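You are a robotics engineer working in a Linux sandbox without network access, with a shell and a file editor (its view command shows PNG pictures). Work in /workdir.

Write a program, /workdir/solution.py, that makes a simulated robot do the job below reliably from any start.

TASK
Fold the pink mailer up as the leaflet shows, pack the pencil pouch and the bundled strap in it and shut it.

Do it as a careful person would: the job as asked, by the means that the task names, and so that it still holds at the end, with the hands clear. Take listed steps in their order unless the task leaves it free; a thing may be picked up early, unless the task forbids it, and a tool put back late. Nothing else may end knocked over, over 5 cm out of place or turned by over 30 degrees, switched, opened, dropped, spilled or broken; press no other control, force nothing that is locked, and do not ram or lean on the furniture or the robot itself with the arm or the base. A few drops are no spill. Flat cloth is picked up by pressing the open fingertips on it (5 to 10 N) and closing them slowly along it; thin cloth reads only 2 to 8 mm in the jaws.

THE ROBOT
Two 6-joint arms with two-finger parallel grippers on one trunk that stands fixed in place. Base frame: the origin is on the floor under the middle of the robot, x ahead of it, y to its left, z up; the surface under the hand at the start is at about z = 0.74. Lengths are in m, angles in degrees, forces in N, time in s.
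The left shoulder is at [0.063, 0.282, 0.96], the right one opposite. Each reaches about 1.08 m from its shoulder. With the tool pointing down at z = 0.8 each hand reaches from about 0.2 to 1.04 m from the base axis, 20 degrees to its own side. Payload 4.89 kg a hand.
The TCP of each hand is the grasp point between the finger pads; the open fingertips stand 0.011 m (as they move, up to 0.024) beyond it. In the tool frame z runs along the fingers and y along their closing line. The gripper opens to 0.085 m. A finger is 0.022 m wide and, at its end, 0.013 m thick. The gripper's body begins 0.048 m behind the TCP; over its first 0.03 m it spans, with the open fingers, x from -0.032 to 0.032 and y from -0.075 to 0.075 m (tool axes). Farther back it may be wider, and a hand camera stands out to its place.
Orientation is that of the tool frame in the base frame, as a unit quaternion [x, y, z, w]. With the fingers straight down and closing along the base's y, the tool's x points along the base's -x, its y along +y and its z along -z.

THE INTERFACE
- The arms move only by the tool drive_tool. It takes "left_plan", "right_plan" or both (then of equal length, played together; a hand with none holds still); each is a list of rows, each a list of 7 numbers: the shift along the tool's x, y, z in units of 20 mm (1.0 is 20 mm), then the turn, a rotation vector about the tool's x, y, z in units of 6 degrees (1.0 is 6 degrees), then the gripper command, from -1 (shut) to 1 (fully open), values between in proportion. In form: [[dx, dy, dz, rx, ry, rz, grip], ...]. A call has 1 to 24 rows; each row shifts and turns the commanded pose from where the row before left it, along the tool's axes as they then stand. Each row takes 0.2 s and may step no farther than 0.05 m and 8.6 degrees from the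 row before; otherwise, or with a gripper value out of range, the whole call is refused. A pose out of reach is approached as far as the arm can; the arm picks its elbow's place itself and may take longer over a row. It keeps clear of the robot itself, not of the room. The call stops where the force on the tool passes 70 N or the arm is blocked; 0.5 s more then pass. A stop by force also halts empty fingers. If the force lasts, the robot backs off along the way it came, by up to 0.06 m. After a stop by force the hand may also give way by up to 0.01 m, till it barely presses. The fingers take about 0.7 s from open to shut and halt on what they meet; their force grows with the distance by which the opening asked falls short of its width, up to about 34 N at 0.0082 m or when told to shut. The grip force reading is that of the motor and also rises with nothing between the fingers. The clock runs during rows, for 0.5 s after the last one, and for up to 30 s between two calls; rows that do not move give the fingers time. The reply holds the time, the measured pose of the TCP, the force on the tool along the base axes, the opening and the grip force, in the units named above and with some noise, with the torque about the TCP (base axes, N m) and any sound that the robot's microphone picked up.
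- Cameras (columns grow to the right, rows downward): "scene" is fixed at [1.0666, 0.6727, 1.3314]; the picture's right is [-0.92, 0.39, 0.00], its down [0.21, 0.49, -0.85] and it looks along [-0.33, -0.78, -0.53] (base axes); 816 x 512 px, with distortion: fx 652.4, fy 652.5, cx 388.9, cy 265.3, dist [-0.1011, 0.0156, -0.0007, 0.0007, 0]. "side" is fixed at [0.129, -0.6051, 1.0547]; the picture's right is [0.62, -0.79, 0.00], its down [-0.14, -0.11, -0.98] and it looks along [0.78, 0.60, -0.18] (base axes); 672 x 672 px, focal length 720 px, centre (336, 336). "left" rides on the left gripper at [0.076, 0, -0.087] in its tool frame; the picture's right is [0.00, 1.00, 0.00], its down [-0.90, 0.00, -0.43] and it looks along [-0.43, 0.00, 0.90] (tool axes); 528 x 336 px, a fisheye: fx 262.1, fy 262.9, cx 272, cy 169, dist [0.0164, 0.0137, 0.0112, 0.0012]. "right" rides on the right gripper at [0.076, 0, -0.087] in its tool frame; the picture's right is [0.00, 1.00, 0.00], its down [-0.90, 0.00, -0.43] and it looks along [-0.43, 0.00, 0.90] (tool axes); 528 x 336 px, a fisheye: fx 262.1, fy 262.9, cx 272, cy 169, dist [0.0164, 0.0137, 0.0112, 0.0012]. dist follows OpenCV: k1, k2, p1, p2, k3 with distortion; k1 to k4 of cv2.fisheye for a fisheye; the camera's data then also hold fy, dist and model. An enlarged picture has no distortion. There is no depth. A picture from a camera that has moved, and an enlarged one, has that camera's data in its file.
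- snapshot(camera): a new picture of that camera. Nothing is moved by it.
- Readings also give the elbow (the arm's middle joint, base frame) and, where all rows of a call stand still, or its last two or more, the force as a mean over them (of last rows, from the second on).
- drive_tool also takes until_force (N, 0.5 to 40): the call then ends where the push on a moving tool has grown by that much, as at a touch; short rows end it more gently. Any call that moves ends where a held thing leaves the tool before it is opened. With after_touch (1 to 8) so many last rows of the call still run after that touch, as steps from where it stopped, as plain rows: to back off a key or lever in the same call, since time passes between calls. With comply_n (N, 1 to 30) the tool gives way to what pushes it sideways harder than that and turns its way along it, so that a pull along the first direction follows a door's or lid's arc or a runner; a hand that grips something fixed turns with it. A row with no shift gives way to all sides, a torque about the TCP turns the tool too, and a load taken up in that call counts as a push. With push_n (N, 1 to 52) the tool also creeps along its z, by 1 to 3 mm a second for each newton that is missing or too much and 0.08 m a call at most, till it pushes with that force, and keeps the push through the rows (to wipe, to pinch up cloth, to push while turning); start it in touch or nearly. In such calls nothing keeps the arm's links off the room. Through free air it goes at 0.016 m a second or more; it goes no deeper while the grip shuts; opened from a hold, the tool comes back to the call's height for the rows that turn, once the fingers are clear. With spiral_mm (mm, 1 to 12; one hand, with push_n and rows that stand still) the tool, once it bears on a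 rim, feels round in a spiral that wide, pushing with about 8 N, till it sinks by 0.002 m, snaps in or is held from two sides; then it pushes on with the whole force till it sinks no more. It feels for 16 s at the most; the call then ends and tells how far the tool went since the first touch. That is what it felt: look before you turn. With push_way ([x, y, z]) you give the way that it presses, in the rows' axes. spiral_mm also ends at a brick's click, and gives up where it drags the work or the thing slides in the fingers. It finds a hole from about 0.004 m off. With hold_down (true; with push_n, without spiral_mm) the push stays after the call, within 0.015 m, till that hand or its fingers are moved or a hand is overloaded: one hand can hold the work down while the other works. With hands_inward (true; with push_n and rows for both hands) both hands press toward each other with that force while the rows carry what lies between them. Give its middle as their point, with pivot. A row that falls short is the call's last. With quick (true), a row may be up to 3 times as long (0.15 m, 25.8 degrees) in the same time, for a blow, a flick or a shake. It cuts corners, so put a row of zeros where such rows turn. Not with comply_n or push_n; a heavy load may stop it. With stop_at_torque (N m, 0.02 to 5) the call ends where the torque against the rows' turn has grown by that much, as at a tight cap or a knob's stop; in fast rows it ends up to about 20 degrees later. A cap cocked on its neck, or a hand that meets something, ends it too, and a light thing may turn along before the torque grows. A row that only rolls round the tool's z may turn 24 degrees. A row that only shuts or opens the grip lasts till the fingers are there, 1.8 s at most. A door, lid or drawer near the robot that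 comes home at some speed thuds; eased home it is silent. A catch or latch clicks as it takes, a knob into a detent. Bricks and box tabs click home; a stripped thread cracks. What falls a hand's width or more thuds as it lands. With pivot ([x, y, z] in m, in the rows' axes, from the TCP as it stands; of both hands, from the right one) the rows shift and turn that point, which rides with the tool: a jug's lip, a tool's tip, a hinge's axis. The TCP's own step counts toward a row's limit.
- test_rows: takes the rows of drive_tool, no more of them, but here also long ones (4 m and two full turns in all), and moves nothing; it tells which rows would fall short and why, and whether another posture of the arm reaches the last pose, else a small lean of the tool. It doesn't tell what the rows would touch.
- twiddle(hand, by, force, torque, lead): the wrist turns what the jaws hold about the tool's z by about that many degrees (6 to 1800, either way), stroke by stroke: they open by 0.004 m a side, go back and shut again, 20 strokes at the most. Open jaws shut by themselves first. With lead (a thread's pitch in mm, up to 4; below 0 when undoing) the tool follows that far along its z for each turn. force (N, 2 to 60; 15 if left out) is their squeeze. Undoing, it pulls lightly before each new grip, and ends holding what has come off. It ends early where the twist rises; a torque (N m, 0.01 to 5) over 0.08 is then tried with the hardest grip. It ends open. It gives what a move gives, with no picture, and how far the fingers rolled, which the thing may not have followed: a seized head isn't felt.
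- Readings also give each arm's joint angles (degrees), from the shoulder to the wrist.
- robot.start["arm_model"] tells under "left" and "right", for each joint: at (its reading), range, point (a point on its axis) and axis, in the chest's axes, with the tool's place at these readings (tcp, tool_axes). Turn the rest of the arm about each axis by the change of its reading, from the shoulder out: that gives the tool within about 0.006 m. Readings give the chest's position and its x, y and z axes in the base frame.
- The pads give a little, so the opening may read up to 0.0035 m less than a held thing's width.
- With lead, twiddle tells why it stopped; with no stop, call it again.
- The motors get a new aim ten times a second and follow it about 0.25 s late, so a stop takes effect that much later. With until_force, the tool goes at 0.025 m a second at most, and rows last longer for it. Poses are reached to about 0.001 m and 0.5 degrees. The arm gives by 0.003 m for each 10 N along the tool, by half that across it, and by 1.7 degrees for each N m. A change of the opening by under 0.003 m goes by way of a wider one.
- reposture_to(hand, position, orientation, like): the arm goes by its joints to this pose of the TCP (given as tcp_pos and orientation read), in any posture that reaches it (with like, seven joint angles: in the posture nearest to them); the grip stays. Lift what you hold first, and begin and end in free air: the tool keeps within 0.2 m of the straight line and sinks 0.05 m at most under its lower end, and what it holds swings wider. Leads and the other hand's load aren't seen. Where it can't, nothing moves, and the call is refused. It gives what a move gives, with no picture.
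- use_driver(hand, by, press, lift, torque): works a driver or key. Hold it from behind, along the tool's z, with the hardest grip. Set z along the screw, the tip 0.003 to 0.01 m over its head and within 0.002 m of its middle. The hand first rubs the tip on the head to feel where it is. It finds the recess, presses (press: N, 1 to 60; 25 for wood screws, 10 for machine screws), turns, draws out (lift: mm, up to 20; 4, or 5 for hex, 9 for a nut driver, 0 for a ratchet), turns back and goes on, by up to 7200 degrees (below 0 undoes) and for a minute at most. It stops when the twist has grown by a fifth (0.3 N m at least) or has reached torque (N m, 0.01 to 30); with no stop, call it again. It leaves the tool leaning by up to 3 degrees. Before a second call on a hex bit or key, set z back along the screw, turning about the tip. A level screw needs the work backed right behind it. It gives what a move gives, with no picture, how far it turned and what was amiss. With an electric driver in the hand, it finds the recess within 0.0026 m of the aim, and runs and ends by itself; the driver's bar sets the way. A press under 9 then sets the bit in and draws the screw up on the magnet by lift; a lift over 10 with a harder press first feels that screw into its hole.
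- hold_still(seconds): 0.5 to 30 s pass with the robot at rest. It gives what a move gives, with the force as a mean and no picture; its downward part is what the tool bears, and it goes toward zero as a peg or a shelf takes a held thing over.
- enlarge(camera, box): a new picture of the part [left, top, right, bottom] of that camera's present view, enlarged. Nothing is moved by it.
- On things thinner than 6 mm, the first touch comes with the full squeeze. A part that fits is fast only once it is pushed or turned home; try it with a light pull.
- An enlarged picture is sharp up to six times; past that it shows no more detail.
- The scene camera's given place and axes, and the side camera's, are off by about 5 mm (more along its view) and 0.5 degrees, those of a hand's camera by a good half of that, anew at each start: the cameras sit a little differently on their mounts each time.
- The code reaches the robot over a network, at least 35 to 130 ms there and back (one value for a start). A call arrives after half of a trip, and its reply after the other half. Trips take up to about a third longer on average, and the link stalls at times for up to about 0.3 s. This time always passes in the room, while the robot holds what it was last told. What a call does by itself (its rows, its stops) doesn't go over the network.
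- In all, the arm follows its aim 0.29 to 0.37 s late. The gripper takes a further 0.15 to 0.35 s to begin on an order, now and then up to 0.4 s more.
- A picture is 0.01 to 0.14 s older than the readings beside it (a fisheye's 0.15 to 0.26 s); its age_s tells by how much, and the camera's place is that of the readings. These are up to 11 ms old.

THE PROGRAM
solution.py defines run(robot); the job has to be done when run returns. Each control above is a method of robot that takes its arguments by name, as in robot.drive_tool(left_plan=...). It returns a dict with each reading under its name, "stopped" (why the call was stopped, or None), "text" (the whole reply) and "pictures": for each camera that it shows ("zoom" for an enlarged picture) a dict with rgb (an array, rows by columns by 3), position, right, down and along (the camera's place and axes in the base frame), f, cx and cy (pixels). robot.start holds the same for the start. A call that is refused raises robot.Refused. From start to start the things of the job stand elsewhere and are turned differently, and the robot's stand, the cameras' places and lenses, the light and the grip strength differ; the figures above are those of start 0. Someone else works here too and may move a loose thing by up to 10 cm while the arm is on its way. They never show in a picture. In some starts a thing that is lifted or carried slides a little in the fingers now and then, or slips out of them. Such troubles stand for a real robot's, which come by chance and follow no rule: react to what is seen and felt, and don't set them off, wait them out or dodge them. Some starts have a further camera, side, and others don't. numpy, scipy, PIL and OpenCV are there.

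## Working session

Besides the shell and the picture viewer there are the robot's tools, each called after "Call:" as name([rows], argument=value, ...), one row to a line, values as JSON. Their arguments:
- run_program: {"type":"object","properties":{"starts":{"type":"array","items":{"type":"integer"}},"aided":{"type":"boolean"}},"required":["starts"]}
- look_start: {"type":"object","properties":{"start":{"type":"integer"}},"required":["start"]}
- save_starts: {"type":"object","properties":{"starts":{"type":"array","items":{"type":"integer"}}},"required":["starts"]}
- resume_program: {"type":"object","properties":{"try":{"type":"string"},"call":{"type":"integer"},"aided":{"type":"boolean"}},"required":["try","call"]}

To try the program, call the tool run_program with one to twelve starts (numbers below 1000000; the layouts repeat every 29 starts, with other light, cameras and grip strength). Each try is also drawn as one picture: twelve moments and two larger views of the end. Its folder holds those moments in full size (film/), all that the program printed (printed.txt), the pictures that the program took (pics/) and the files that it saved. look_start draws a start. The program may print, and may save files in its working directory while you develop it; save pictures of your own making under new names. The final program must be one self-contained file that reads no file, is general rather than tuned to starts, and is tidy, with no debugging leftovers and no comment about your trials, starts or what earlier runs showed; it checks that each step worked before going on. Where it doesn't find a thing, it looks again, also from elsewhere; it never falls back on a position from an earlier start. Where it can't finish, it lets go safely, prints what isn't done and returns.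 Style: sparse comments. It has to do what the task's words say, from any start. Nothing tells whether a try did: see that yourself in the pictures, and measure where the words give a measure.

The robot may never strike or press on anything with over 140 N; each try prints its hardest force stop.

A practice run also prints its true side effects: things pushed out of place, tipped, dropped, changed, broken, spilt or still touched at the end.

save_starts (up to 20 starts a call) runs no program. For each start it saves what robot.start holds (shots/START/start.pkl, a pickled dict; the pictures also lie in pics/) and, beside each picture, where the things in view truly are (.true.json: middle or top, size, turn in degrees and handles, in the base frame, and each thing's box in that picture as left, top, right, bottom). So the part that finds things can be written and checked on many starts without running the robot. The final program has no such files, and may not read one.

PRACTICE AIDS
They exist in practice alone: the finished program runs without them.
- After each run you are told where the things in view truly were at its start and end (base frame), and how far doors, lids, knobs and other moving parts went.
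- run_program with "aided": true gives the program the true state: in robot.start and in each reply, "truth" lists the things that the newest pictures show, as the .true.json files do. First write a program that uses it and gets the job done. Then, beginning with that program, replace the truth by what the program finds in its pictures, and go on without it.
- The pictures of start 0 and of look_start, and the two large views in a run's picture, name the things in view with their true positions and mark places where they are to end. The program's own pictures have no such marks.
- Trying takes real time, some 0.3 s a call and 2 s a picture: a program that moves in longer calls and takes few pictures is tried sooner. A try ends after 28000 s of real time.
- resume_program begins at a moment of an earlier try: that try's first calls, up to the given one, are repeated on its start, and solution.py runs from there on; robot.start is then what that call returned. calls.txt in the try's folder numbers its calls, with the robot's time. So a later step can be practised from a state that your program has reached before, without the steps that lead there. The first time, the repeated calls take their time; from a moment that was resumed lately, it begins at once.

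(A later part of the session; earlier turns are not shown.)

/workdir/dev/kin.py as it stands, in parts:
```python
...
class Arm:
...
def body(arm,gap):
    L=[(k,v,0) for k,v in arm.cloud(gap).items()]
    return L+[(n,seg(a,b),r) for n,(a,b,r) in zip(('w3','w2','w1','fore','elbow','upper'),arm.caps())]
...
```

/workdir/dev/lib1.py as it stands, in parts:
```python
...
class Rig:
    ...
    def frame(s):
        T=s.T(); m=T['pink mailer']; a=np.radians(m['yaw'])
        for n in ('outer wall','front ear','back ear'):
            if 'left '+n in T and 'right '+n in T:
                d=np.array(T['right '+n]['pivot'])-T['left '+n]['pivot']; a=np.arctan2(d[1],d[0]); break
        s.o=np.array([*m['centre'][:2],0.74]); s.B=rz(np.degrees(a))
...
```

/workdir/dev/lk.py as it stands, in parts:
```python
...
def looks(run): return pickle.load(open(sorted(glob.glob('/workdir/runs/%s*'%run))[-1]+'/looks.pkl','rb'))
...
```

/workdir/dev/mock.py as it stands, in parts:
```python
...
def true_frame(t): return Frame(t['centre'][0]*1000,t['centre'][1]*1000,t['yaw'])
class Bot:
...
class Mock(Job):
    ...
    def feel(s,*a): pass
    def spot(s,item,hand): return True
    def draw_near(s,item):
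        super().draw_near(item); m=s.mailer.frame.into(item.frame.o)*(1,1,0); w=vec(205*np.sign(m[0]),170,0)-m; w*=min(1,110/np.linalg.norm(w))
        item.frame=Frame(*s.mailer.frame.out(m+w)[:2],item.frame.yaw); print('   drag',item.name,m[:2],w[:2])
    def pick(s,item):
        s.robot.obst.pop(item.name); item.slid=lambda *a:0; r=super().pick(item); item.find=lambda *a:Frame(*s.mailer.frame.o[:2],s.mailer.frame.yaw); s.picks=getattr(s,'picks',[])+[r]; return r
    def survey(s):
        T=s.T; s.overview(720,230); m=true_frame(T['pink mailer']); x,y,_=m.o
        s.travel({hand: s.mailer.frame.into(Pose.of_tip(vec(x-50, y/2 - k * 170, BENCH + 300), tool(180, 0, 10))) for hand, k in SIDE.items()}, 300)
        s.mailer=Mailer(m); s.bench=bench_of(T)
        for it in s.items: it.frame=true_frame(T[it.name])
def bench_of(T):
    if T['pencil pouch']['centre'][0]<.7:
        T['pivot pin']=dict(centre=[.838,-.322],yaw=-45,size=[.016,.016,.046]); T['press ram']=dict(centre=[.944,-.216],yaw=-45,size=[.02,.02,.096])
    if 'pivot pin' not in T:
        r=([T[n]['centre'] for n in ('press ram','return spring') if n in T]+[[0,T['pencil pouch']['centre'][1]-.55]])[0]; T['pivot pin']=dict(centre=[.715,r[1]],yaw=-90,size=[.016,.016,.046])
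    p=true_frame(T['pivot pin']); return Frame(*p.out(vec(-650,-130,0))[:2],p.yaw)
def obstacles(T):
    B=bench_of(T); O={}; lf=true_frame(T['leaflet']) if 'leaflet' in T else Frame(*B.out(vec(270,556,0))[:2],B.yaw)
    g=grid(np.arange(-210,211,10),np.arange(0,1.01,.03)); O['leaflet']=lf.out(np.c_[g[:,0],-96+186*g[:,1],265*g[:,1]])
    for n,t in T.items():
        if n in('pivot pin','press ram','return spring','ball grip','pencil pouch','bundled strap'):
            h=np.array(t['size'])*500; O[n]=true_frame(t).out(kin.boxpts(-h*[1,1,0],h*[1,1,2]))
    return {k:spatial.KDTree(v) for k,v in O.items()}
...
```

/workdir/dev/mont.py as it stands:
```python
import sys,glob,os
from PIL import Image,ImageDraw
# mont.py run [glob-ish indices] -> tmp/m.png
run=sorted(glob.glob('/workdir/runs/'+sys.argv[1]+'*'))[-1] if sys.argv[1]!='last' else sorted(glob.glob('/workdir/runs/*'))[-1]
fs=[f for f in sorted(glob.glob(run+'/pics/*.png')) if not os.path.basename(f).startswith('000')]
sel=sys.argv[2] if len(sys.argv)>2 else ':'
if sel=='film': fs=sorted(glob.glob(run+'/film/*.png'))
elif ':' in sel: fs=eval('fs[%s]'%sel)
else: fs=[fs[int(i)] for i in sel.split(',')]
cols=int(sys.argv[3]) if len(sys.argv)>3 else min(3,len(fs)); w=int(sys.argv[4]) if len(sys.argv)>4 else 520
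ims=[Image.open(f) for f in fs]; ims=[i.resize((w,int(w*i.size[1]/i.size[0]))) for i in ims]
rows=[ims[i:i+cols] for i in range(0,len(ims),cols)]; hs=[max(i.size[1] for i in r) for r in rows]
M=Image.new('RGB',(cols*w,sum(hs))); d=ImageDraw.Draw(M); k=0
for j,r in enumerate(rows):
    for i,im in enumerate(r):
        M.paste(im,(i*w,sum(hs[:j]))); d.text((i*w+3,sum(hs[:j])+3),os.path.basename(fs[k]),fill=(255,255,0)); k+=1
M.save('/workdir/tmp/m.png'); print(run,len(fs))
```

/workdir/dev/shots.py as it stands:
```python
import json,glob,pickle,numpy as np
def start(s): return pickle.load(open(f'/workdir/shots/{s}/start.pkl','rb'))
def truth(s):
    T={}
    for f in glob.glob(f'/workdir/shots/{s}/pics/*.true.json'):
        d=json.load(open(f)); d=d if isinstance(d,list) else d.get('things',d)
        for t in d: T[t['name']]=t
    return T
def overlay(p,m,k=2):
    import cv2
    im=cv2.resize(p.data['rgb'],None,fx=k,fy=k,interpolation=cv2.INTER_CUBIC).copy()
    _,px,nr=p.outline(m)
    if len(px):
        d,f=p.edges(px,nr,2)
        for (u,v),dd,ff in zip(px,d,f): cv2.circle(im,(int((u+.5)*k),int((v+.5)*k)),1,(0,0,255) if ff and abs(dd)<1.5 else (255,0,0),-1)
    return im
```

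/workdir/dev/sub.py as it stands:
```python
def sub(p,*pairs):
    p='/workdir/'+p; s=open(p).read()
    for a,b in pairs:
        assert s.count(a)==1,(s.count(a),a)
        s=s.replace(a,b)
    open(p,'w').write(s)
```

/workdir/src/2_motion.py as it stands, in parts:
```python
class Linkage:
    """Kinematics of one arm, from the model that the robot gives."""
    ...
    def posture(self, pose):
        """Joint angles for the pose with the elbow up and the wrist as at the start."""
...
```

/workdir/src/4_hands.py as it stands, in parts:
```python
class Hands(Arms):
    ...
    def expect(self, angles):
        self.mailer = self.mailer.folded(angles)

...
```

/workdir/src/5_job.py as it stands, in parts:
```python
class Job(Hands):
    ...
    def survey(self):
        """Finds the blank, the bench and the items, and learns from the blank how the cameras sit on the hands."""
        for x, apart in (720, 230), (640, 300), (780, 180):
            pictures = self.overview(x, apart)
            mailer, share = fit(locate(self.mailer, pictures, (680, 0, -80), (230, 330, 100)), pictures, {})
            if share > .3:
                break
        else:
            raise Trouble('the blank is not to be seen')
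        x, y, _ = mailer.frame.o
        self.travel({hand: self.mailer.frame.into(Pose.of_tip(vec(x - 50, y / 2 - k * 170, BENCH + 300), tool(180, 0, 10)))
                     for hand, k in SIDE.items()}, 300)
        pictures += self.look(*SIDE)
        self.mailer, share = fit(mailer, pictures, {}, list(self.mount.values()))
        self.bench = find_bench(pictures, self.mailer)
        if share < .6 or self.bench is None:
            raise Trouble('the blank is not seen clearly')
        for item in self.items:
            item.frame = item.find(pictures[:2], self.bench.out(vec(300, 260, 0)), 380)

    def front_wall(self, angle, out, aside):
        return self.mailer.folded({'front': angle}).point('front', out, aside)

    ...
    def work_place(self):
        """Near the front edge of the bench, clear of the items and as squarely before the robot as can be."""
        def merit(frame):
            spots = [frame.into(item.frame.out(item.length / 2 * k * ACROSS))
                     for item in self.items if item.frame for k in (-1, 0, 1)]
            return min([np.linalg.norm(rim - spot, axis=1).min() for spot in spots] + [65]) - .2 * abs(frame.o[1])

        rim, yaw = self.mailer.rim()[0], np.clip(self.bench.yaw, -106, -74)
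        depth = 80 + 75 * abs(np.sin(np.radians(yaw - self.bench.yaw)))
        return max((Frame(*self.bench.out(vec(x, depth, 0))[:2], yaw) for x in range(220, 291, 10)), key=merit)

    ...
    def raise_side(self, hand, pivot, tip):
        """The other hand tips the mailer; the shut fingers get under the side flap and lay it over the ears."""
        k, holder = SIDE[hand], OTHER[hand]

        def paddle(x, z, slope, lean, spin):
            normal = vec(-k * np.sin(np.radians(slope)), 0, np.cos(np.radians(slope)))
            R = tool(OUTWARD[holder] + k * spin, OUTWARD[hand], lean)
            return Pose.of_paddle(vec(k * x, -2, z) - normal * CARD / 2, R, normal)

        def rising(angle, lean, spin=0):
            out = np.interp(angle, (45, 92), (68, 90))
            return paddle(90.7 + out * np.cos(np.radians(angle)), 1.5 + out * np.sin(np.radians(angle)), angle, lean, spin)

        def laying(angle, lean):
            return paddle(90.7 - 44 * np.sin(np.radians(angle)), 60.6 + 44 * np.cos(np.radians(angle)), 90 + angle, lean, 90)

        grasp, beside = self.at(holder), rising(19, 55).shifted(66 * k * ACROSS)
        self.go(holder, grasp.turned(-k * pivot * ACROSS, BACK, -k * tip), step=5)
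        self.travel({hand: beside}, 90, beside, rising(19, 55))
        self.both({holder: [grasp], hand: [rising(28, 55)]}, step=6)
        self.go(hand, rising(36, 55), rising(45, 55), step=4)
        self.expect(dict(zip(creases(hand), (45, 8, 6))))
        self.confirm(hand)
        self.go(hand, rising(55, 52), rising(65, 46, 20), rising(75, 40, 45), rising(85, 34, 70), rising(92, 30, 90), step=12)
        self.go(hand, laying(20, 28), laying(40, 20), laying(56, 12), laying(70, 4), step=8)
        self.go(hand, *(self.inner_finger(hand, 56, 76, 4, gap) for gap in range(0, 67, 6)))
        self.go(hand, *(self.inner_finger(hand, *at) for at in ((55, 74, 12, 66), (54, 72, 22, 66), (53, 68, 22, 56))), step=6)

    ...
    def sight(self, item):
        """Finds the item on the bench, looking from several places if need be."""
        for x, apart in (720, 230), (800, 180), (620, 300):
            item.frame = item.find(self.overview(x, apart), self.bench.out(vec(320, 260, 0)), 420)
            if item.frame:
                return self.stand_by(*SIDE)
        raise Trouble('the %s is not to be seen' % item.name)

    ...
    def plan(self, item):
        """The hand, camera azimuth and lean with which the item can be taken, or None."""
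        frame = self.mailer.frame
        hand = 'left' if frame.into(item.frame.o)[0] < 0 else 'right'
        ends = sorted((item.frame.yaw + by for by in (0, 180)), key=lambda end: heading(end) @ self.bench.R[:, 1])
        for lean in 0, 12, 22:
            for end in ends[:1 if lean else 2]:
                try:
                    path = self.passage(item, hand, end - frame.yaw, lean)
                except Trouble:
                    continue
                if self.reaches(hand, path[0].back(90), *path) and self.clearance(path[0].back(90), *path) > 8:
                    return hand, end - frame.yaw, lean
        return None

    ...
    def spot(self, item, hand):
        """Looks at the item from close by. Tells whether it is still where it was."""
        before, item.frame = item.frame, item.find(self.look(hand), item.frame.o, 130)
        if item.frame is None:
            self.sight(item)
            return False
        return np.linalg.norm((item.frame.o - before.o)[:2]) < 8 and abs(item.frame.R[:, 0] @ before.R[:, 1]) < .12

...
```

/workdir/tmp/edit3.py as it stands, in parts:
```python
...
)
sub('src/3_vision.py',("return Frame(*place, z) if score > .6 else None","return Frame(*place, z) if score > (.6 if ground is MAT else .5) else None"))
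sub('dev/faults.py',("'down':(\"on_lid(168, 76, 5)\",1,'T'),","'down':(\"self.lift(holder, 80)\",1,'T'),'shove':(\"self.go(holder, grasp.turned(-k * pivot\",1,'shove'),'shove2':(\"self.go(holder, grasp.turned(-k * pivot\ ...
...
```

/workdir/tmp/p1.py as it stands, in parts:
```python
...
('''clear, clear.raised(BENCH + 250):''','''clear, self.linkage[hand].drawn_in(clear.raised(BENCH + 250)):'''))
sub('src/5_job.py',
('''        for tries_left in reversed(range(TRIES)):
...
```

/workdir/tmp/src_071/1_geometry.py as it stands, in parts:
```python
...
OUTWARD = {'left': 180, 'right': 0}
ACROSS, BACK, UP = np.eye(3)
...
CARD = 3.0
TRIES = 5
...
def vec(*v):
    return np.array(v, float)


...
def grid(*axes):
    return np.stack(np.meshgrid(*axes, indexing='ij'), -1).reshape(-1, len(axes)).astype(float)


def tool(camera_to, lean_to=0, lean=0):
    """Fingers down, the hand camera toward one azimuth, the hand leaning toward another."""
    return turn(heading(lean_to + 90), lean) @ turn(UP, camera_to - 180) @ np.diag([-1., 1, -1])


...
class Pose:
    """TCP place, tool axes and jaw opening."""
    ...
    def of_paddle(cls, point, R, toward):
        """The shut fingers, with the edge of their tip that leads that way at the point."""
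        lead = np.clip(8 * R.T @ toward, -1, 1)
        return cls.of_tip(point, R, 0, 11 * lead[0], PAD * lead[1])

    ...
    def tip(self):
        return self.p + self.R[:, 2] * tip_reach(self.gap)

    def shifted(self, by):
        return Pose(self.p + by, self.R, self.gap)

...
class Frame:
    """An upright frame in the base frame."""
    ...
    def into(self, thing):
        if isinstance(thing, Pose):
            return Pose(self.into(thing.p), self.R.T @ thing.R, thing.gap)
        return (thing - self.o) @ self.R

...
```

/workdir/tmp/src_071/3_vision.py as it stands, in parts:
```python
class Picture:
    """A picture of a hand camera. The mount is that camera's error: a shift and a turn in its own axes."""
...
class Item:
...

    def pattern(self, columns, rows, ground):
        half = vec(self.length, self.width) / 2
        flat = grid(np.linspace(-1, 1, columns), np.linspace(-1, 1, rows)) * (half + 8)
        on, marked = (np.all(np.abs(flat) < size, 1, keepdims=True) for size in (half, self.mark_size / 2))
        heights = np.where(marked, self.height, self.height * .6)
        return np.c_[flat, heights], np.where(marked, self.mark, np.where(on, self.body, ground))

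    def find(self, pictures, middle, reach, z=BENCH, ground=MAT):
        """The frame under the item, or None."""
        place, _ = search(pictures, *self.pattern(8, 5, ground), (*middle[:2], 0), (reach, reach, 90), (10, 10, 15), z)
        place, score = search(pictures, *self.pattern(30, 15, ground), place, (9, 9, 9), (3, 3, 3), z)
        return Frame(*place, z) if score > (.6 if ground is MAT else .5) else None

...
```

View /workdir/tmp/m.png

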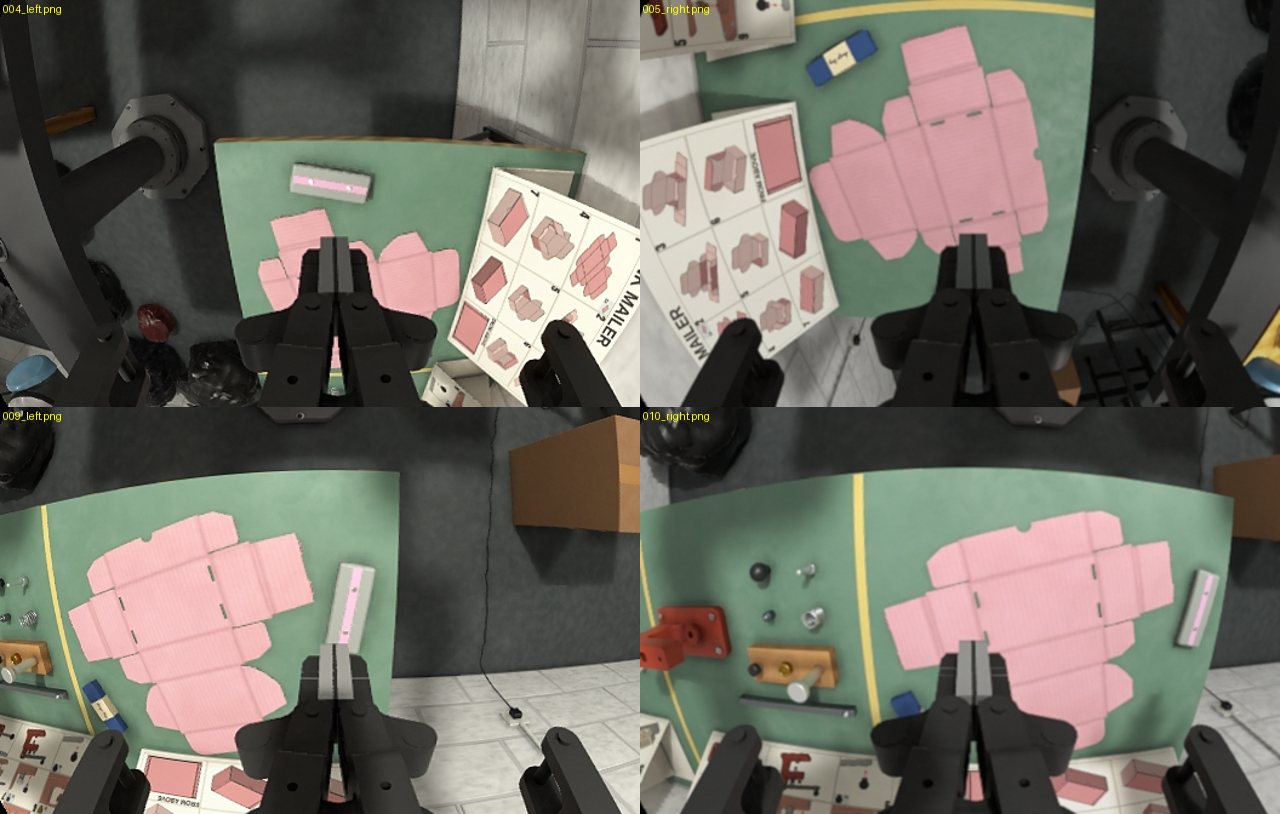

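```bash
cd /workdir; cat > dev/replay.py <<'E'
# replay.py RUN : repeats the survey on the run's saved pictures
import sys,glob,json; sys.path.insert(0,'/workdir/dev')
from mock import *
from PIL import Image
def load(f):
    d=json.load(open(f[:-4]+'.json')); d['rgb']=np.array(Image.open(f).convert('RGB')); return d
def surveyed(run):
    n=int(run.split('start')[1]); b=Bot(n%29); j=Job(b)
    fs=[f for f in sorted(glob.glob(run+'/pics/*.png')) if '/000_' not in f]
    j.look=lambda *hs:[Picture(load(fs.pop(0)),j.mount[h]) for h in hs]
    j.survey(); return j,truth(n%29),fs
if __name__=='__main__':
  np.set_printoptions(precision=1)
  for run in sorted(sum((glob.glob('/workdir/runs/%s*'%a) for a in sys.argv[1:]),[])):
    j,T,_=surveyed(run); B=bench_of(T)
    print(run,'mailer',j.mailer.frame.o[:2],'bench',j.bench.o[:2],'%.0f'%j.bench.yaw,'true',B.o[:2])
    for it in j.items: print('  ',it.name,it.frame and (it.frame.o[:2],it.frame.yaw),'true',B.into(true_frame(T[it.name]).o)[:2])
    j.expect({'front':72}); p=j.work_place(); print('   place',p.o[:2],p.yaw,j.bench.into(p.o)[:2])
E
python dev/replay.py 073
```

```text
Traceback (most recent call last):
  File "/workdir/dev/replay.py", line 15, in <module>
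    j,T,_=surveyed(run); B=bench_of(T)
          ~~~~~~~~^^^^^
  File "/workdir/dev/replay.py", line 11, in surveyed
    j.survey(); return j,truth(n%29),fs
    ~~~~~~~~^^
  File "<string>", line 798, in survey
  File "<string>", line 791, in overview
  File "<string>", line 659, in travel
  File "<string>", line 624, in both
  File "<string>", line 369, in move
  File "/workdir/dev/mock.py", line 41, in drive_tool
    for nm,tree in s.obst.items():
                   ^^^^^^^^^^^^
AttributeError: 'NoneType' object has no attribute 'items'
```

```bash
cd /workdir; sed -i 's/b=Bot(n%29); j=Job(b)/b=Bot(n%29); b.obst={}; j=Job(b)/' dev/replay.py; python dev/replay.py 073
```

```text
/workdir/runs/073_start20 mailer [712.9 -19.4] bench [583.7 344.3] -91 true [585. 330.]
   pencil pouch (array([839.8, 271. ]), np.float64(11.625)) true [ 60. 255.]
   bundled strap (array([ 990.8, -168.9]), np.float64(-96.0)) true [499. 408.]
   place [660.8  53.5] -90.56785993939758 [290.  80.]
/workdir/runs/073_start21 mailer [548.7 -40.1] bench [282.  52.] -45 true [286.5  45.7]
   pencil pouch (array([615.7, 268.6]), np.float64(-53.625)) true [ 74.4 393. ]
   bundled strap (array([ 845.2, -128.6]), np.float64(0.0)) true [518.5 271.4]
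   place [519.8 -21.2] -74.0 [220.  116.4]
/workdir/runs/073_start22 mailer [ 718.1 -143.7] bench [534.1 192.9] -90 true [535. 180.]
   pencil pouch (array([721.9, 122. ]), np.float64(-9.75)) true [ 57. 187.]
   bundled strap (array([ 909.5, -323.5]), np.float64(24.75)) true [505. 375.]
   place [612.5 -27.6] -90.42706776656487 [220.  80.]
/workdir/runs/073_start23 mailer [690.1 -99.7] bench [534.  189.1] -90 true [535. 180.]
   pencil pouch (array([875. , 127.4]), np.float64(-37.875)) true [ 55. 341.]
   bundled strap (array([ 756.6, -365.2]), np.float64(10.875)) true [547. 222.]
   place [613.7 -31. ] -90.09659191469086 [220.  80.]
```

```bash
cd /workdir; cat > tmp/dist.py <<'E'
import sys; sys.path.insert(0,'/workdir/dev')
from mock import *
for n in range(24):
    T=truth(n); B=bench_of(T); s='%2d bench %s %4.0f'%(n,B.o[:2],B.yaw)
    for k in 'pink mailer','pencil pouch','bundled strap':
        f=true_frame(T[k]); s+='  %s %4.0f'%(B.into(f.o)[:2],(f.yaw-B.yaw+90)%180-90)
    print(s)
E
python tmp/dist.py; sed -n 80,100p dev/mock.py
```

```text
 0 bench [585. 180.]  -90  [227. 149.]  -14  [ 85. 408.]    3  [477. 363.]  -10
 1 bench [286.  46.]  -45  [254. 136.]    1  [ 59. 342.]   67  [497. 325.]   -4
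 2 bench [535. 180.]  -90  [314. 107.]   -8  [ 79. 318.]  -84  [502. 355.]   12
 3 bench [585. 380.]  -90  [279. 164.]   -4  [ 80. 383.]  -33  [559. 194.]   58
 4 bench [585. 380.]  -90  [223. 123.]    2  [ 60. 383.]    9  [448. 403.]    9
 5 bench [585. 230.]  -90  [340. 165.]    3  [ 69. 322.]  -85  [527. 283.]   51
 6 bench [585. 280.]  -90  [241. 111.]  -16  [ 81. 337.]  -56  [501. 233.]  -49
 7 bench [585. 255.]  -90  [203. 151.]  -33  [100. 384.]  -49  [490. 303.]   62
 8 bench [585. 230.]  -90  [245. 131.]    7  [ 74. 406.]   -6  [530. 300.]   85
 9 bench [585. 380.]  -90  [355. 140.]    0  [ 75. 283.]   55  [554. 310.]   82
10 bench [286.  46.]  -45  [355. 142.]   24  [ 69. 358.]   56  [542. 333.]  -57
11 bench [585. 380.]  -90  [217. 157.]  -24  [ 60. 376.]  -32  [532. 298.]  -84
12 bench [585. 330.]  -90  [222. 133.]  -21  [ 96. 412.]   -4  [499. 331.]   58
13 bench [585. 180.]  -90  [274. 115.]  -20  [128. 349.]   68  [550. 247.]   11
14 bench [286.  46.]  -45  [293. 142.]  -14  [ 86. 361.]  -21  [529. 374.]   39
15 bench [585. 330.]  -90  [213. 157.]  -16  [100. 357.]  -84  [535. 337.]   80
16 bench [286.  46.]  -45  [370. 177.]   31  [ 75. 368.]   12  [552. 379.]  -89
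17 bench [585. 180.]  -90  [227. 123.]  -18  [ 71. 348.]   74  [478. 361.]   42
18 bench [585. 330.]  -90  [250. 150.]  -19  [ 77. 373.]  -30  [498. 200.]  -67
19 bench [585. 280.]  -90  [313. 108.]   12  [ 73. 326.]    5  [524. 275.]  -21
20 bench [585. 330.]  -90  [349. 128.]  -28  [ 60. 255.]  -79  [499. 408.]   -5
21 bench [286.  46.]  -45  [245. 125.]   -4  [ 74. 393.]   -9  [518. 271.]   43
22 bench [535. 180.]  -90  [324. 184.]   14  [ 57. 187.]   80  [505. 375.]  -65
23 bench [535. 180.]  -90  [280. 155.]  -31  [ 55. 341.]   52  [547. 222.]  -79
    for i,(name,step,_) in enumerate(j.steps()):
        b.stage=name
        if i>LAST: break
        FULLCHECK='arms' in sys.argv and i>=FROM
        if 'packing' in name: b.obst['box']=spatial.KDTree(j.mailer.frame.out(j.mailer.rim()[0]))
        else: b.obst.pop('box',0)
        try: step()
        except Trouble as e:
            import traceback; print('  TROUBLE',name,e,[f.name+':%d'%f.lineno for f in traceback.extract_tb(e.__traceback__)][1:3]); break
    print(n,'at',j.mailer.frame.o[:2],j.mailer.frame.yaw,getattr(j,'carrier',''),getattr(j,'picks',''),'calls',b.calls,'t%.0f'%b.t)
    for (st,k),v in b.notes.items(): print('    ',st[-16:],'|',k,*v)
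```

```bash
cd /workdir; cat > tmp/jumps.py <<'E'
import glob,pickle,numpy as np,re
for d in sorted(glob.glob('runs/06[3-9]*')+glob.glob('runs/07[0-2]*')):
    try: L=pickle.load(open(d+'/looks.pkl','rb'))
    except Exception as e: continue
    out=[]
    for name in 'pencil pouch','bundled strap','pink mailer':
        last=None
        for l in L:
            t=l['truth'].get(name)
            if not t: continue
            c=np.array(t['centre'])*1000
            if last is not None and np.linalg.norm((c-last[0])[:2])>15 and (name!='pink mailer' and c[2]<750 or name=='pink mailer' and l['n']<22):
                out.append('%s %s #%d->#%d %s'%(name[-6:],(c-last[0])[:2].round(),last[1],l['n'],re.sub(r':\d+','',l['where'])))
            last=(c,l['n'])
    print(d[5:],len(L),out)
E
python tmp/jumps.py | cut -c1-230
```

```text
063_start10 0 []
064_start10 33 []
064_start16 6 []
064_start2 33 []
064_start5 14 []
065_start1 6 []
065_start10 7 []
065_start14 33 []
065_start16 6 []
065_start2 18 []
065_start3 33 []
065_start5 33 []
065_start8 33 [' pouch [-105.   17.] #208->#218 draw_near/spot/spot']
066_start10 33 []
066_start14 18 []
066_start2 19 []
066_start8 35 [' pouch [-105.   21.] #203->#213 draw_near/spot/spot']
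067_start0 34 [' pouch [-93.  55.] #205->#215 draw_near/spot/spot']
067_start1 32 []
067_start14 33 []
067_start2 33 []
067_start4 33 [' strap [-104.  -31.] #222->#232 draw_near/spot/spot']
067_start6 34 []
067_start7 32 []
067_start9 21 []
068_start11 35 [' strap [-16.  54.] #227->#244 recover']
068_start3 32 []
068_start5 33 []
068_start9 18 []
069_start12 35 [' pouch [-76.  20.] #319->#339 recover']
069_start13 47 [' pouch [-304.   48.] #280->#304 recover']
069_start15 51 []
069_start16 45 []
070_start12 44 [' pouch [-107.   22.] #274->#281 draw_near/spot/spot']
070_start17 40 []
070_start18 51 []
070_start19 52 [' strap [-220.   47.] #367->#390 recover']
071_start30 34 []
071_start39 34 []
071_start43 35 []
071_start45 27 []
071_start58 36 [' pouch [-96.  51.] #209->#216 draw_near/spot/spot']
071_start62 38 [' strap [-102.  -22.] #254->#261 draw_near/spot/spot']
071_start65 34 []
071_start67 36 []
072_start45 35 []
072_start59 35 []
072_start68 34 []
072_start72 34 []
```

```bash
cd /workdir; cat > tmp/p2.py <<'E'
import sys; sys.path.insert(0,'dev')
from sub import sub
sub('src/5_job.py',
('''            spots = [frame.into(item.frame.out(item.length / 2 * k * ACROSS))
                     for item in self.items if item.frame for k in (-1, 0, 1)]
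            return min([np.linalg.norm(rim - spot, axis=1).min() for spot in spots] + [65]) - .2 * abs(frame.o[1])

        rim, yaw = self.mailer.rim()[0], np.clip(self.bench.yaw, -106, -74)
''','''            room, far = rim.query(frame.into(spots))[0].min(), self.bench.into(frame.o)[0] - 290
            return min(room, 45) + 2 * min(room, 30) - .2 * abs(frame.o[1]) - max(0, far)

        spots = np.vstack([item.footprint() for item in self.items])
        rim, yaw = spatial.KDTree(self.mailer.rim()[0]), np.clip(self.bench.yaw, -106, -74)
'''),
('for x in range(220, 291, 10)), key=merit)','for x in range(200, 341, 10)), key=merit)'),
('''            item.frame = item.find(pictures[:2], self.bench.out(vec(300, 260, 0)), 380)
''','''            item.frame = item.find(pictures[:2], self.bench.out(vec(300, 260, 0)), 380)
            if item.frame is None:
                self.sight(item)
'''))
sub('src/3_vision.py',
('''    def pattern(self, columns, rows, ground):
''','''    def footprint(self):
        return self.frame.out(grid(np.linspace(-.5, .5, 12) * self.length, np.linspace(-.5, .5, 5) * self.width, [0]))

    def pattern(self, columns, rows, ground):
'''))
E
python tmp/p2.py; cat > tmp/wp.py <<'E'
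import sys; sys.path.insert(0,'/workdir/dev')
from mock import *
def old(s):
    def merit(frame):
        spots = [frame.into(item.frame.out(item.length / 2 * k * ACROSS)) for item in s.items if item.frame for k in (-1, 0, 1)]
        return min([np.linalg.norm(rim - spot, axis=1).min() for spot in spots] + [65]) - .2 * abs(frame.o[1])
    rim, yaw = s.mailer.rim()[0], np.clip(s.bench.yaw, -106, -74)
    depth = 80 + 75 * abs(np.sin(np.radians(yaw - s.bench.yaw)))
    return max((Frame(*s.bench.out(vec(x, depth, 0))[:2], yaw) for x in range(220, 291, 10)), key=merit)
for n in range(24):
    j=Job(Bot(n)); T=truth(n); B=bench_of(T); j.bench=Frame(*B.out(vec(-10,0,0))[:2],B.yaw); j.expect({'front':72})
    for it in j.items: it.frame=true_frame(T[it.name])
    s='%2d'%n
    for p in old(j),j.work_place():
        s+='   x %3.0f at %s room %s'%(j.bench.into(p.o)[0],p.o[:2],[round(spatial.KDTree(j.mailer.rim()[0]).query(p.into(it.footprint()))[0].min()) for it in j.items])
    print(s)
E
python tmp/wp.py
```

```text
 0   x 220 at [665. -30.] room [38, 116]   x 200 at [665. -10.] room [36, 132]
 1   x 230 at [524. -28.] room [15, 34]   x 200 at [503.  -6.] room [25, 64]
 2   x 290 at [ 615. -100.] room [41, 69]   x 290 at [ 615. -100.] room [41, 69]
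 3   x 270 at [665. 120.] room [53, 52]   x 280 at [665. 110.] room [60, 45]
 4   x 290 at [665. 100.] room [88, 59]   x 290 at [665. 100.] room [88, 59]
 5   x 280 at [665. -40.] room [42, 80]   x 290 at [665. -50.] room [52, 70]
 6   x 290 at [665.   0.] room [31, 43]   x 290 at [665.   0.] room [31, 43]
 7   x 280 at [665. -15.] room [41, 49]   x 280 at [665. -15.] room [41, 49]
 8   x 250 at [665. -10.] room [50, 132]   x 250 at [665. -10.] room [50, 132]
 9   x 290 at [665. 100.] room [45, 120]   x 290 at [665. 100.] room [45, 120]
10   x 260 at [546. -49.] room [45, 80]   x 200 at [503.  -6.] room [40, 132]
11   x 290 at [665. 100.] room [72, 107]   x 290 at [665. 100.] room [72, 107]
12   x 280 at [665.  60.] room [60, 61]   x 290 at [665.  50.] room [68, 52]
13   x 290 at [ 665. -100.] room [26, 84]   x 300 at [ 665. -110.] room [35, 74]
14   x 250 at [538. -42.] room [60, 61]   x 230 at [524. -28.] room [45, 79]
15   x 290 at [665.  50.] room [33, 100]   x 290 at [665.  50.] room [33, 100]
16   x 220 at [517. -21.] room [48, 139]   x 220 at [517. -21.] room [48, 139]
17   x 260 at [665. -70.] room [45, 79]   x 260 at [665. -70.] room [45, 79]
18   x 270 at [665.  70.] room [49, 35]   x 260 at [665.  80.] room [43, 44]
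19   x 290 at [665.   0.] room [37, 58]   x 290 at [665.   0.] room [37, 58]
20   x 290 at [665.  50.] room [54, 107]   x 290 at [665.  50.] room [54, 107]
21   x 220 at [517. -21.] room [57, 56]   x 210 at [510. -13.] room [48, 66]
22   x 290 at [ 615. -100.] room [4, 113]   x 330 at [ 615. -140.] room [35, 79]
23   x 220 at [615. -30.] room [39, 123]   x 230 at [615. -40.] room [47, 114]
```

```bash
cd /workdir; sed -i 's/range(200, 341, 10)/range(220, 341, 10)/' src/5_job.py; python tmp/wp.py | sed -n '1,2p;11p;22,24p'; time python dev/mock.py 22 arms; python dev/mock.py 13
```

```text
 0   x 220 at [665. -30.] room [38, 116]   x 240 at [665. -50.] room [44, 103]
 1   x 230 at [524. -28.] room [15, 34]   x 240 at [531. -35.] room [18, 24]
10   x 260 at [546. -49.] room [45, 80]   x 260 at [546. -49.] room [45, 80]
21   x 220 at [517. -21.] room [57, 56]   x 220 at [517. -21.] room [57, 56]
22   x 290 at [ 615. -100.] room [4, 113]   x 330 at [ 615. -140.] room [35, 79]
23   x 220 at [615. -30.] room [39, 123]   x 230 at [615. -40.] room [47, 114]
22 at [ 615. -140.] -90.0 right [('left', 0, 0), ('right', 0, 0)] calls 248 t477
     g the right wall | right pivot pin 13 ('link', ['raise_side:1062'])
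     g the right wall | arms 11 (('link', 'link'), ['roll_side:1098'])
     acking the pouch | left box 2 ('fol', ['pack:1266'])
13 at [ 665. -110.] -90.0 left [('left', 12, 0), ('right', 0, 0)] calls 250 t483
     acking the pouch | left box 2 ('fol', ['pack:1266'])
real	1m5.058s
user	1m4.358s
sys	0m0.122s
```

```bash
cd /workdir; cat > tmp/pin.py <<'E'
import sys; sys.path.insert(0,'/workdir/dev')
from mock import *
T=truth(22); O=obstacles(T); B=bench_of(T); K=kin.Arm('right'); L=Linkage(start(22),'right')
k,hand,holder=1,'right','left'
def paddle(x, z, slope, lean, spin):
    normal = vec(-k * np.sin(np.radians(slope)), 0, np.cos(np.radians(slope)))
    R = tool(OUTWARD[holder] + k * spin, OUTWARD[hand], lean)
    return Pose.of_paddle(vec(k * x, -2, z) - normal * CARD / 2, R, normal)
def rising(angle, lean, spin=0):
    out = np.interp(angle, (45, 92), (68, 90))
    return paddle(90.7 + out * np.cos(np.radians(angle)), 1.5 + out * np.sin(np.radians(angle)), angle, lean, spin)
print(rising(19,55).tip())
for x in range(290,361,10):
    s='x %d'%x
    for depth in 60,70,80,90,100,110,120:
        F=Frame(*B.out(vec(x,depth,0))[:2],-90); best=(99,'')
        for by in 66,50,30,0:
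            K.q=L.posture(F.out(rising(19,55).shifted(by*ACROSS)))
            for nm,v,r in kin.body(K,0):
                for o in 'pivot pin','return spring','ball grip':
                    d=O[o].query(v)[0].min()-r
                    if d<best[0]: best=(d,nm+'/'+o[:3])
        s+='  %3.0f %-9s'%best
    print(s)
E
python tmp/pin.py
```

```text
[162.  -2.  13.]
x 290   30 link/piv    30 link/piv    25 cyl/piv     19 box/piv      9 box/piv      2 box/piv      1 box/piv  
x 300   24 link/piv    24 link/piv    24 link/piv    18 cyl/piv      9 box/piv      1 box/piv      1 box/piv  
x 310   18 link/piv    18 link/piv    18 link/piv    18 palm/piv     9 box/piv      2 box/piv      1 box/piv  
x 320   13 link/piv    13 link/piv    13 link/piv    13 palm/piv     9 box/piv      2 box/piv      2 box/piv  
x 330    7 link/piv     7 link/piv     7 link/piv     7 palm/piv     6 in/piv       2 box/piv      1 box/piv  
x 340    1 link/piv     1 link/piv     2 link/piv     4 palm/piv     4 palm/piv     2 in/piv       2 box/piv  
x 350    1 link/piv     2 link/piv     2 link/piv     4 palm/piv     4 palm/piv     1 in/piv       2 box/piv  
x 360    1 link/piv     1 link/piv     2 link/piv     5 palm/piv     3 lump/piv     1 in/piv       1 box/piv  
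```

```bash
cd /workdir; sed -i 's/L.posture(F.out(rising(19,55).shifted(by\*ACROSS)))/L.posture(F.out(rising(19,55-by*20\/66).shifted(by*ACROSS)))/; s/for by in 66,50,30,0/for by in 66,55,44,33,22,11,0/' tmp/pin.py; python tmp/pin.py
```

```text
[162.  -2.  13.]
x 290   57 box/piv     49 box/piv     42 box/piv     36 box/piv     32 box/piv     30 box/piv     30 box/piv  
x 300   54 box/piv     45 box/piv     37 box/piv     30 box/piv     25 box/piv     24 box/piv     24 box/piv  
x 310   51 link/piv    42 box/piv     34 box/piv     26 box/piv     19 box/piv     17 box/piv     17 box/piv  
x 320   43 link/piv    40 box/piv     31 box/piv     22 box/piv     15 box/piv     12 box/piv     12 box/piv  
x 330   35 link/piv    35 link/piv    29 box/piv     19 box/piv     10 box/piv      5 box/piv      5 box/piv  
x 340   26 link/piv    26 link/piv    26 link/piv    19 box/piv      9 box/piv      2 box/piv      1 box/piv  
x 350   18 link/piv    18 link/piv    18 link/piv    19 box/piv      9 box/piv      2 box/piv      1 box/piv  
x 360   11 link/piv    11 link/piv    11 link/piv    13 lump/piv     9 box/piv      1 box/piv      1 box/piv  
```

```bash
cd /workdir; sed -i 's/grasp, beside = self.at(holder), rising(19, 55).shifted(66 \* k \* ACROSS)/grasp, beside = self.at(holder), rising(19, 35).shifted(66 * k * ACROSS)/' src/5_job.py; grep -n "rising(19" src/5_job.py
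python - <<'E'
import sys; sys.path.insert(0,'dev')
from sub import sub
sub('dev/mock.py',("    def spot(s,item,hand): return True\n","""    def spot(s,item,hand): return True
    def work_place(s):
        if 'AT' not in os.environ: return super().work_place()
        x,d=map(float,os.environ['AT'].split(',')); return Frame(*s.bench.out(vec(x,d,0))[:2],np.clip(s.bench.yaw,-106,-74))
"""))
E
python dev/mock.py 22;  AT=340,100 python dev/mock.py 22 13; AT=340,70 python dev/mock.py 22
```

```text
294:        grasp, beside = self.at(holder), rising(19, 35).shifted(66 * k * ACROSS)
296:        self.travel({hand: beside}, 90, beside, rising(19, 55))
22 at [ 615. -140.] -90.0 right [('left', 0, 0), ('right', 0, 0)] calls 248 t478
     acking the pouch | left box 2 ('fol', ['pack:1266'])
22 at [ 635. -160.] -90.0 right [('left', 0, 0), ('right', 0, 0)] calls 246 t472
     ng the back wall | left J3 -3 ['raise_back:962']
     g the right wall | right pivot pin 9 ('box', ['raise_side:1062'])
     acking the pouch | left box 2 ('fol', ['pack:1266'])
13 at [ 685. -160.] -90.0 left [('left', 12, 0), ('right', 0, 0)] calls 250 t484
     g the right ears | right bundled strap 14 ('pad', ['fold_ears:989'])
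     g the right wall | right pivot pin 9 ('box', ['raise_side:1062'])
     acking the pouch | left box 2 ('fol', ['pack:1266'])
22 at [ 605. -160.] -90.0 right [('left', 0, 0), ('right', 0, 0)] calls 248 t478
     acking the pouch | left box 2 ('fol', ['pack:1266'])
```

```bash
cd /workdir; python - <<'E'
import sys; sys.path.insert(0,'dev')
from sub import sub
sub('src/5_job.py',('''            except Trouble:
                if tried == TRIES - 1:
                    raise
''','''            except Trouble as trouble:
                if tried == TRIES - 1:
                    raise
                print('Trying again, as %s.' % trouble)
'''))
E
for s in 20 21 23; do ls runs/073_start$s/pics/*.png | xargs -n1 basename | sed 's/.png//; s/_left/l/; s/_right/r/' | tr '\n' ' '; echo; done; python dev/mont.py 073_start23 '-42:-12' 6 300
```

```text
000l 000r 000_scene 000_side 004l 005r 009l 010r 018l 026l 027r 036l 037r 046r 059r 072l 073r 083l 084r 096l 097r 105r 119r 125l 126r 134l 147l 155l 174r 180r 203l 204r 211l 218l 240l 241r 246l 255l 264l 269l 270r 276r 279r 286r 289r 297r 305r 311l 312r 319r 332l 333r 350l 351r 380l 381r 
000l 000r 000_scene 000_side 004l 005r 009l 010r 018r 026l 027r 036l 037r 046l 047r 056l 069l 081l 082r 092l 093r 105l 106r 114r 127r 133l 134r 142l 155l 163l 181r 187r 210l 211r 218l 225l 250l 251r 258l 268l 276l 281l 282r 288r 296r 305r 310l 311r 319r 332l 333r 350l 351r 380l 381r 391l 392r 404l 405r 
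000l 000r 000_scene 000_side 004l 005r 009l 010r 018l 026l 027r 036l 037r 046r 059r 073l 074r 084l 085r 099l 100r 120l 122r 137r 144l 145r 163l 164r 173l 174r 185l 186r 193r 206r 211l 212r 220l 232l 241l 258r 265r 286l 287r 295l 301l 327l 328r 333l 342l 350l 355l 356r 362r 370r 378r 384l 385r 392r 405l 406r 423l 424r 452l 453r 
/workdir/runs/073_start23 30
```

View /workdir/tmp/m.png

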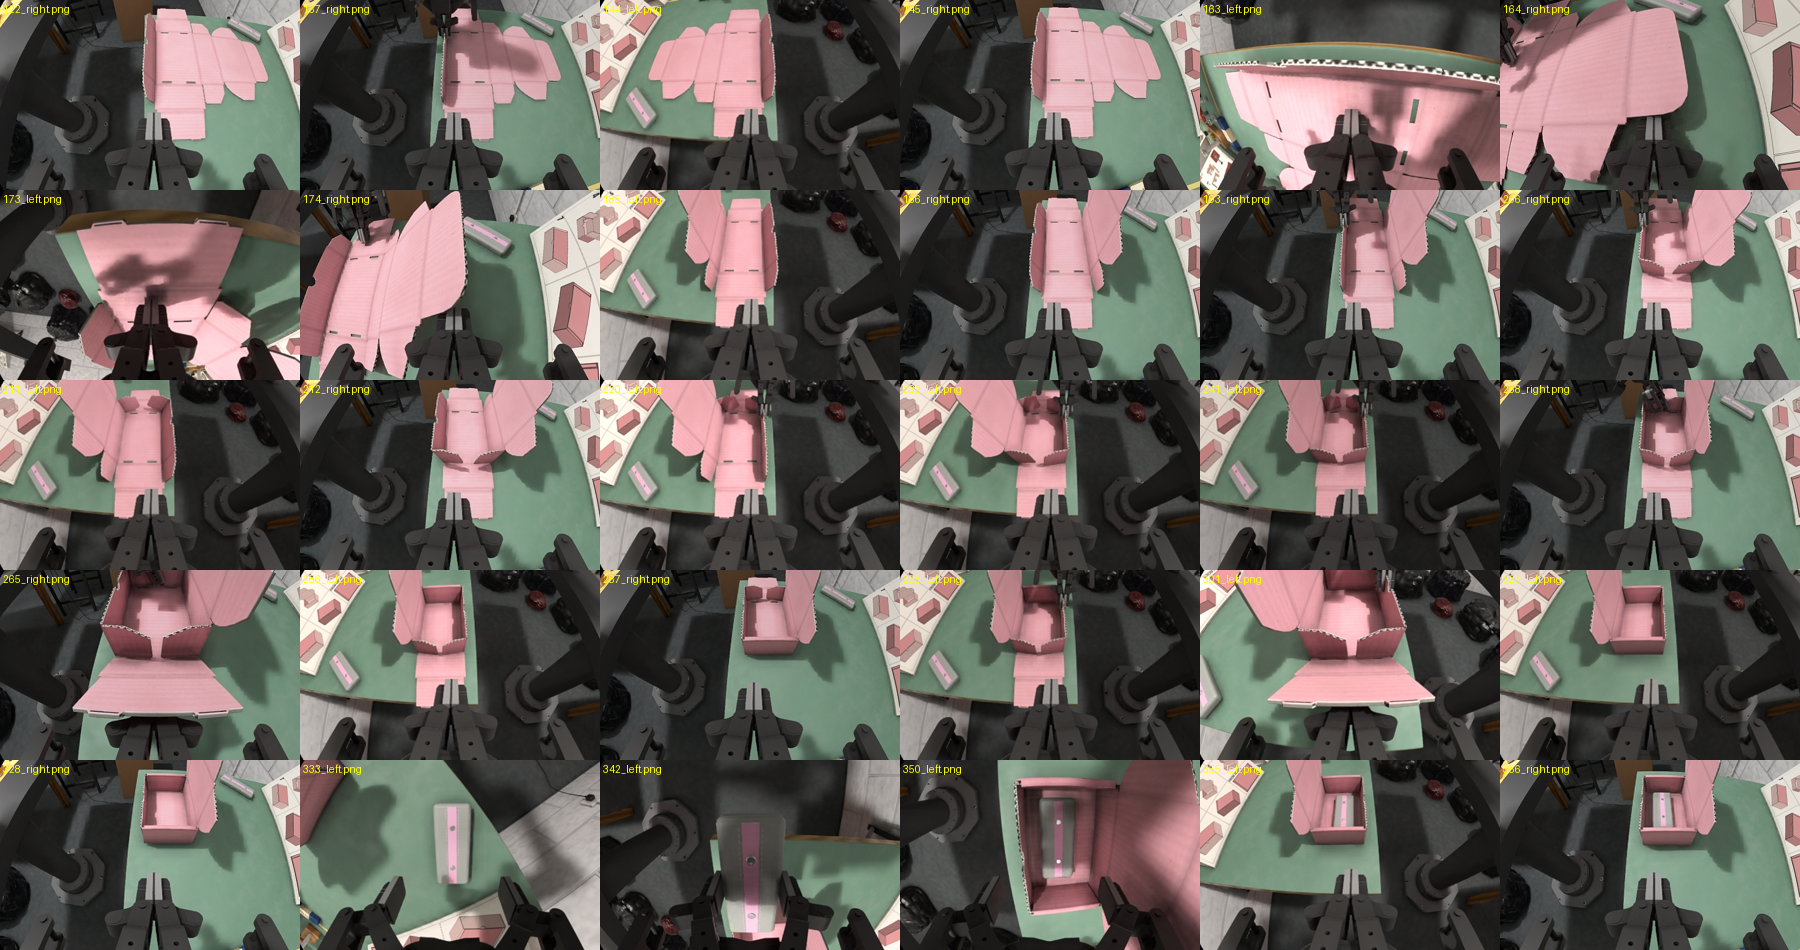

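```bash
cd /workdir; python dev/mont.py 073_start23 '10:19' 3 420; cp tmp/m.png tmp/m1.png;  python dev/mont.py 073_start21 '-8:' 4 460; sed -n '58,103p' runs/073_start23/calls.txt | tr '\n' ';' | sed 's/drive_tool/d/g'
```

```text
/workdir/runs/073_start23 9
/workdir/runs/073_start21 8
58 115.3 s snapshot;59 121.1 s d;60 122.2 s d;61 123.8 s d;62 127.9 s d;63 129.7 s d;64 131.5 s d;65 132.6 s hold_still;66 132.7 s snapshot;67 132.8 s snapshot;68 135.3 s d;69 137.5 s d;70 139.0 s d;71 145.0 s d;72 147.1 s d;73 149.0 s d;74 155.5 s d;75 157.2 s d;76 159.0 s d;77 160.2 s hold_still;78 160.2 s snapshot;79 160.4 s snapshot;80 167.4 s d;81 169.1 s d;82 172.2 s d;83 173.9 s d;84 175.7 s d;85 176.8 s d;86 178.6 s d;87 179.9 s d;88 181.2 s d;89 183.3 s d;90 184.7 s d;91 186.4 s d;92 192.0 s d;93 193.3 s d;94 195.1 s d;95 196.2 s hold_still;96 196.3 s snapshot;97 196.4 s snapshot;98 203.1 s d;99 204.9 s d;100 208.0 s d;101 209.8 s d;102 211.5 s d;103 212.7 s d;
```

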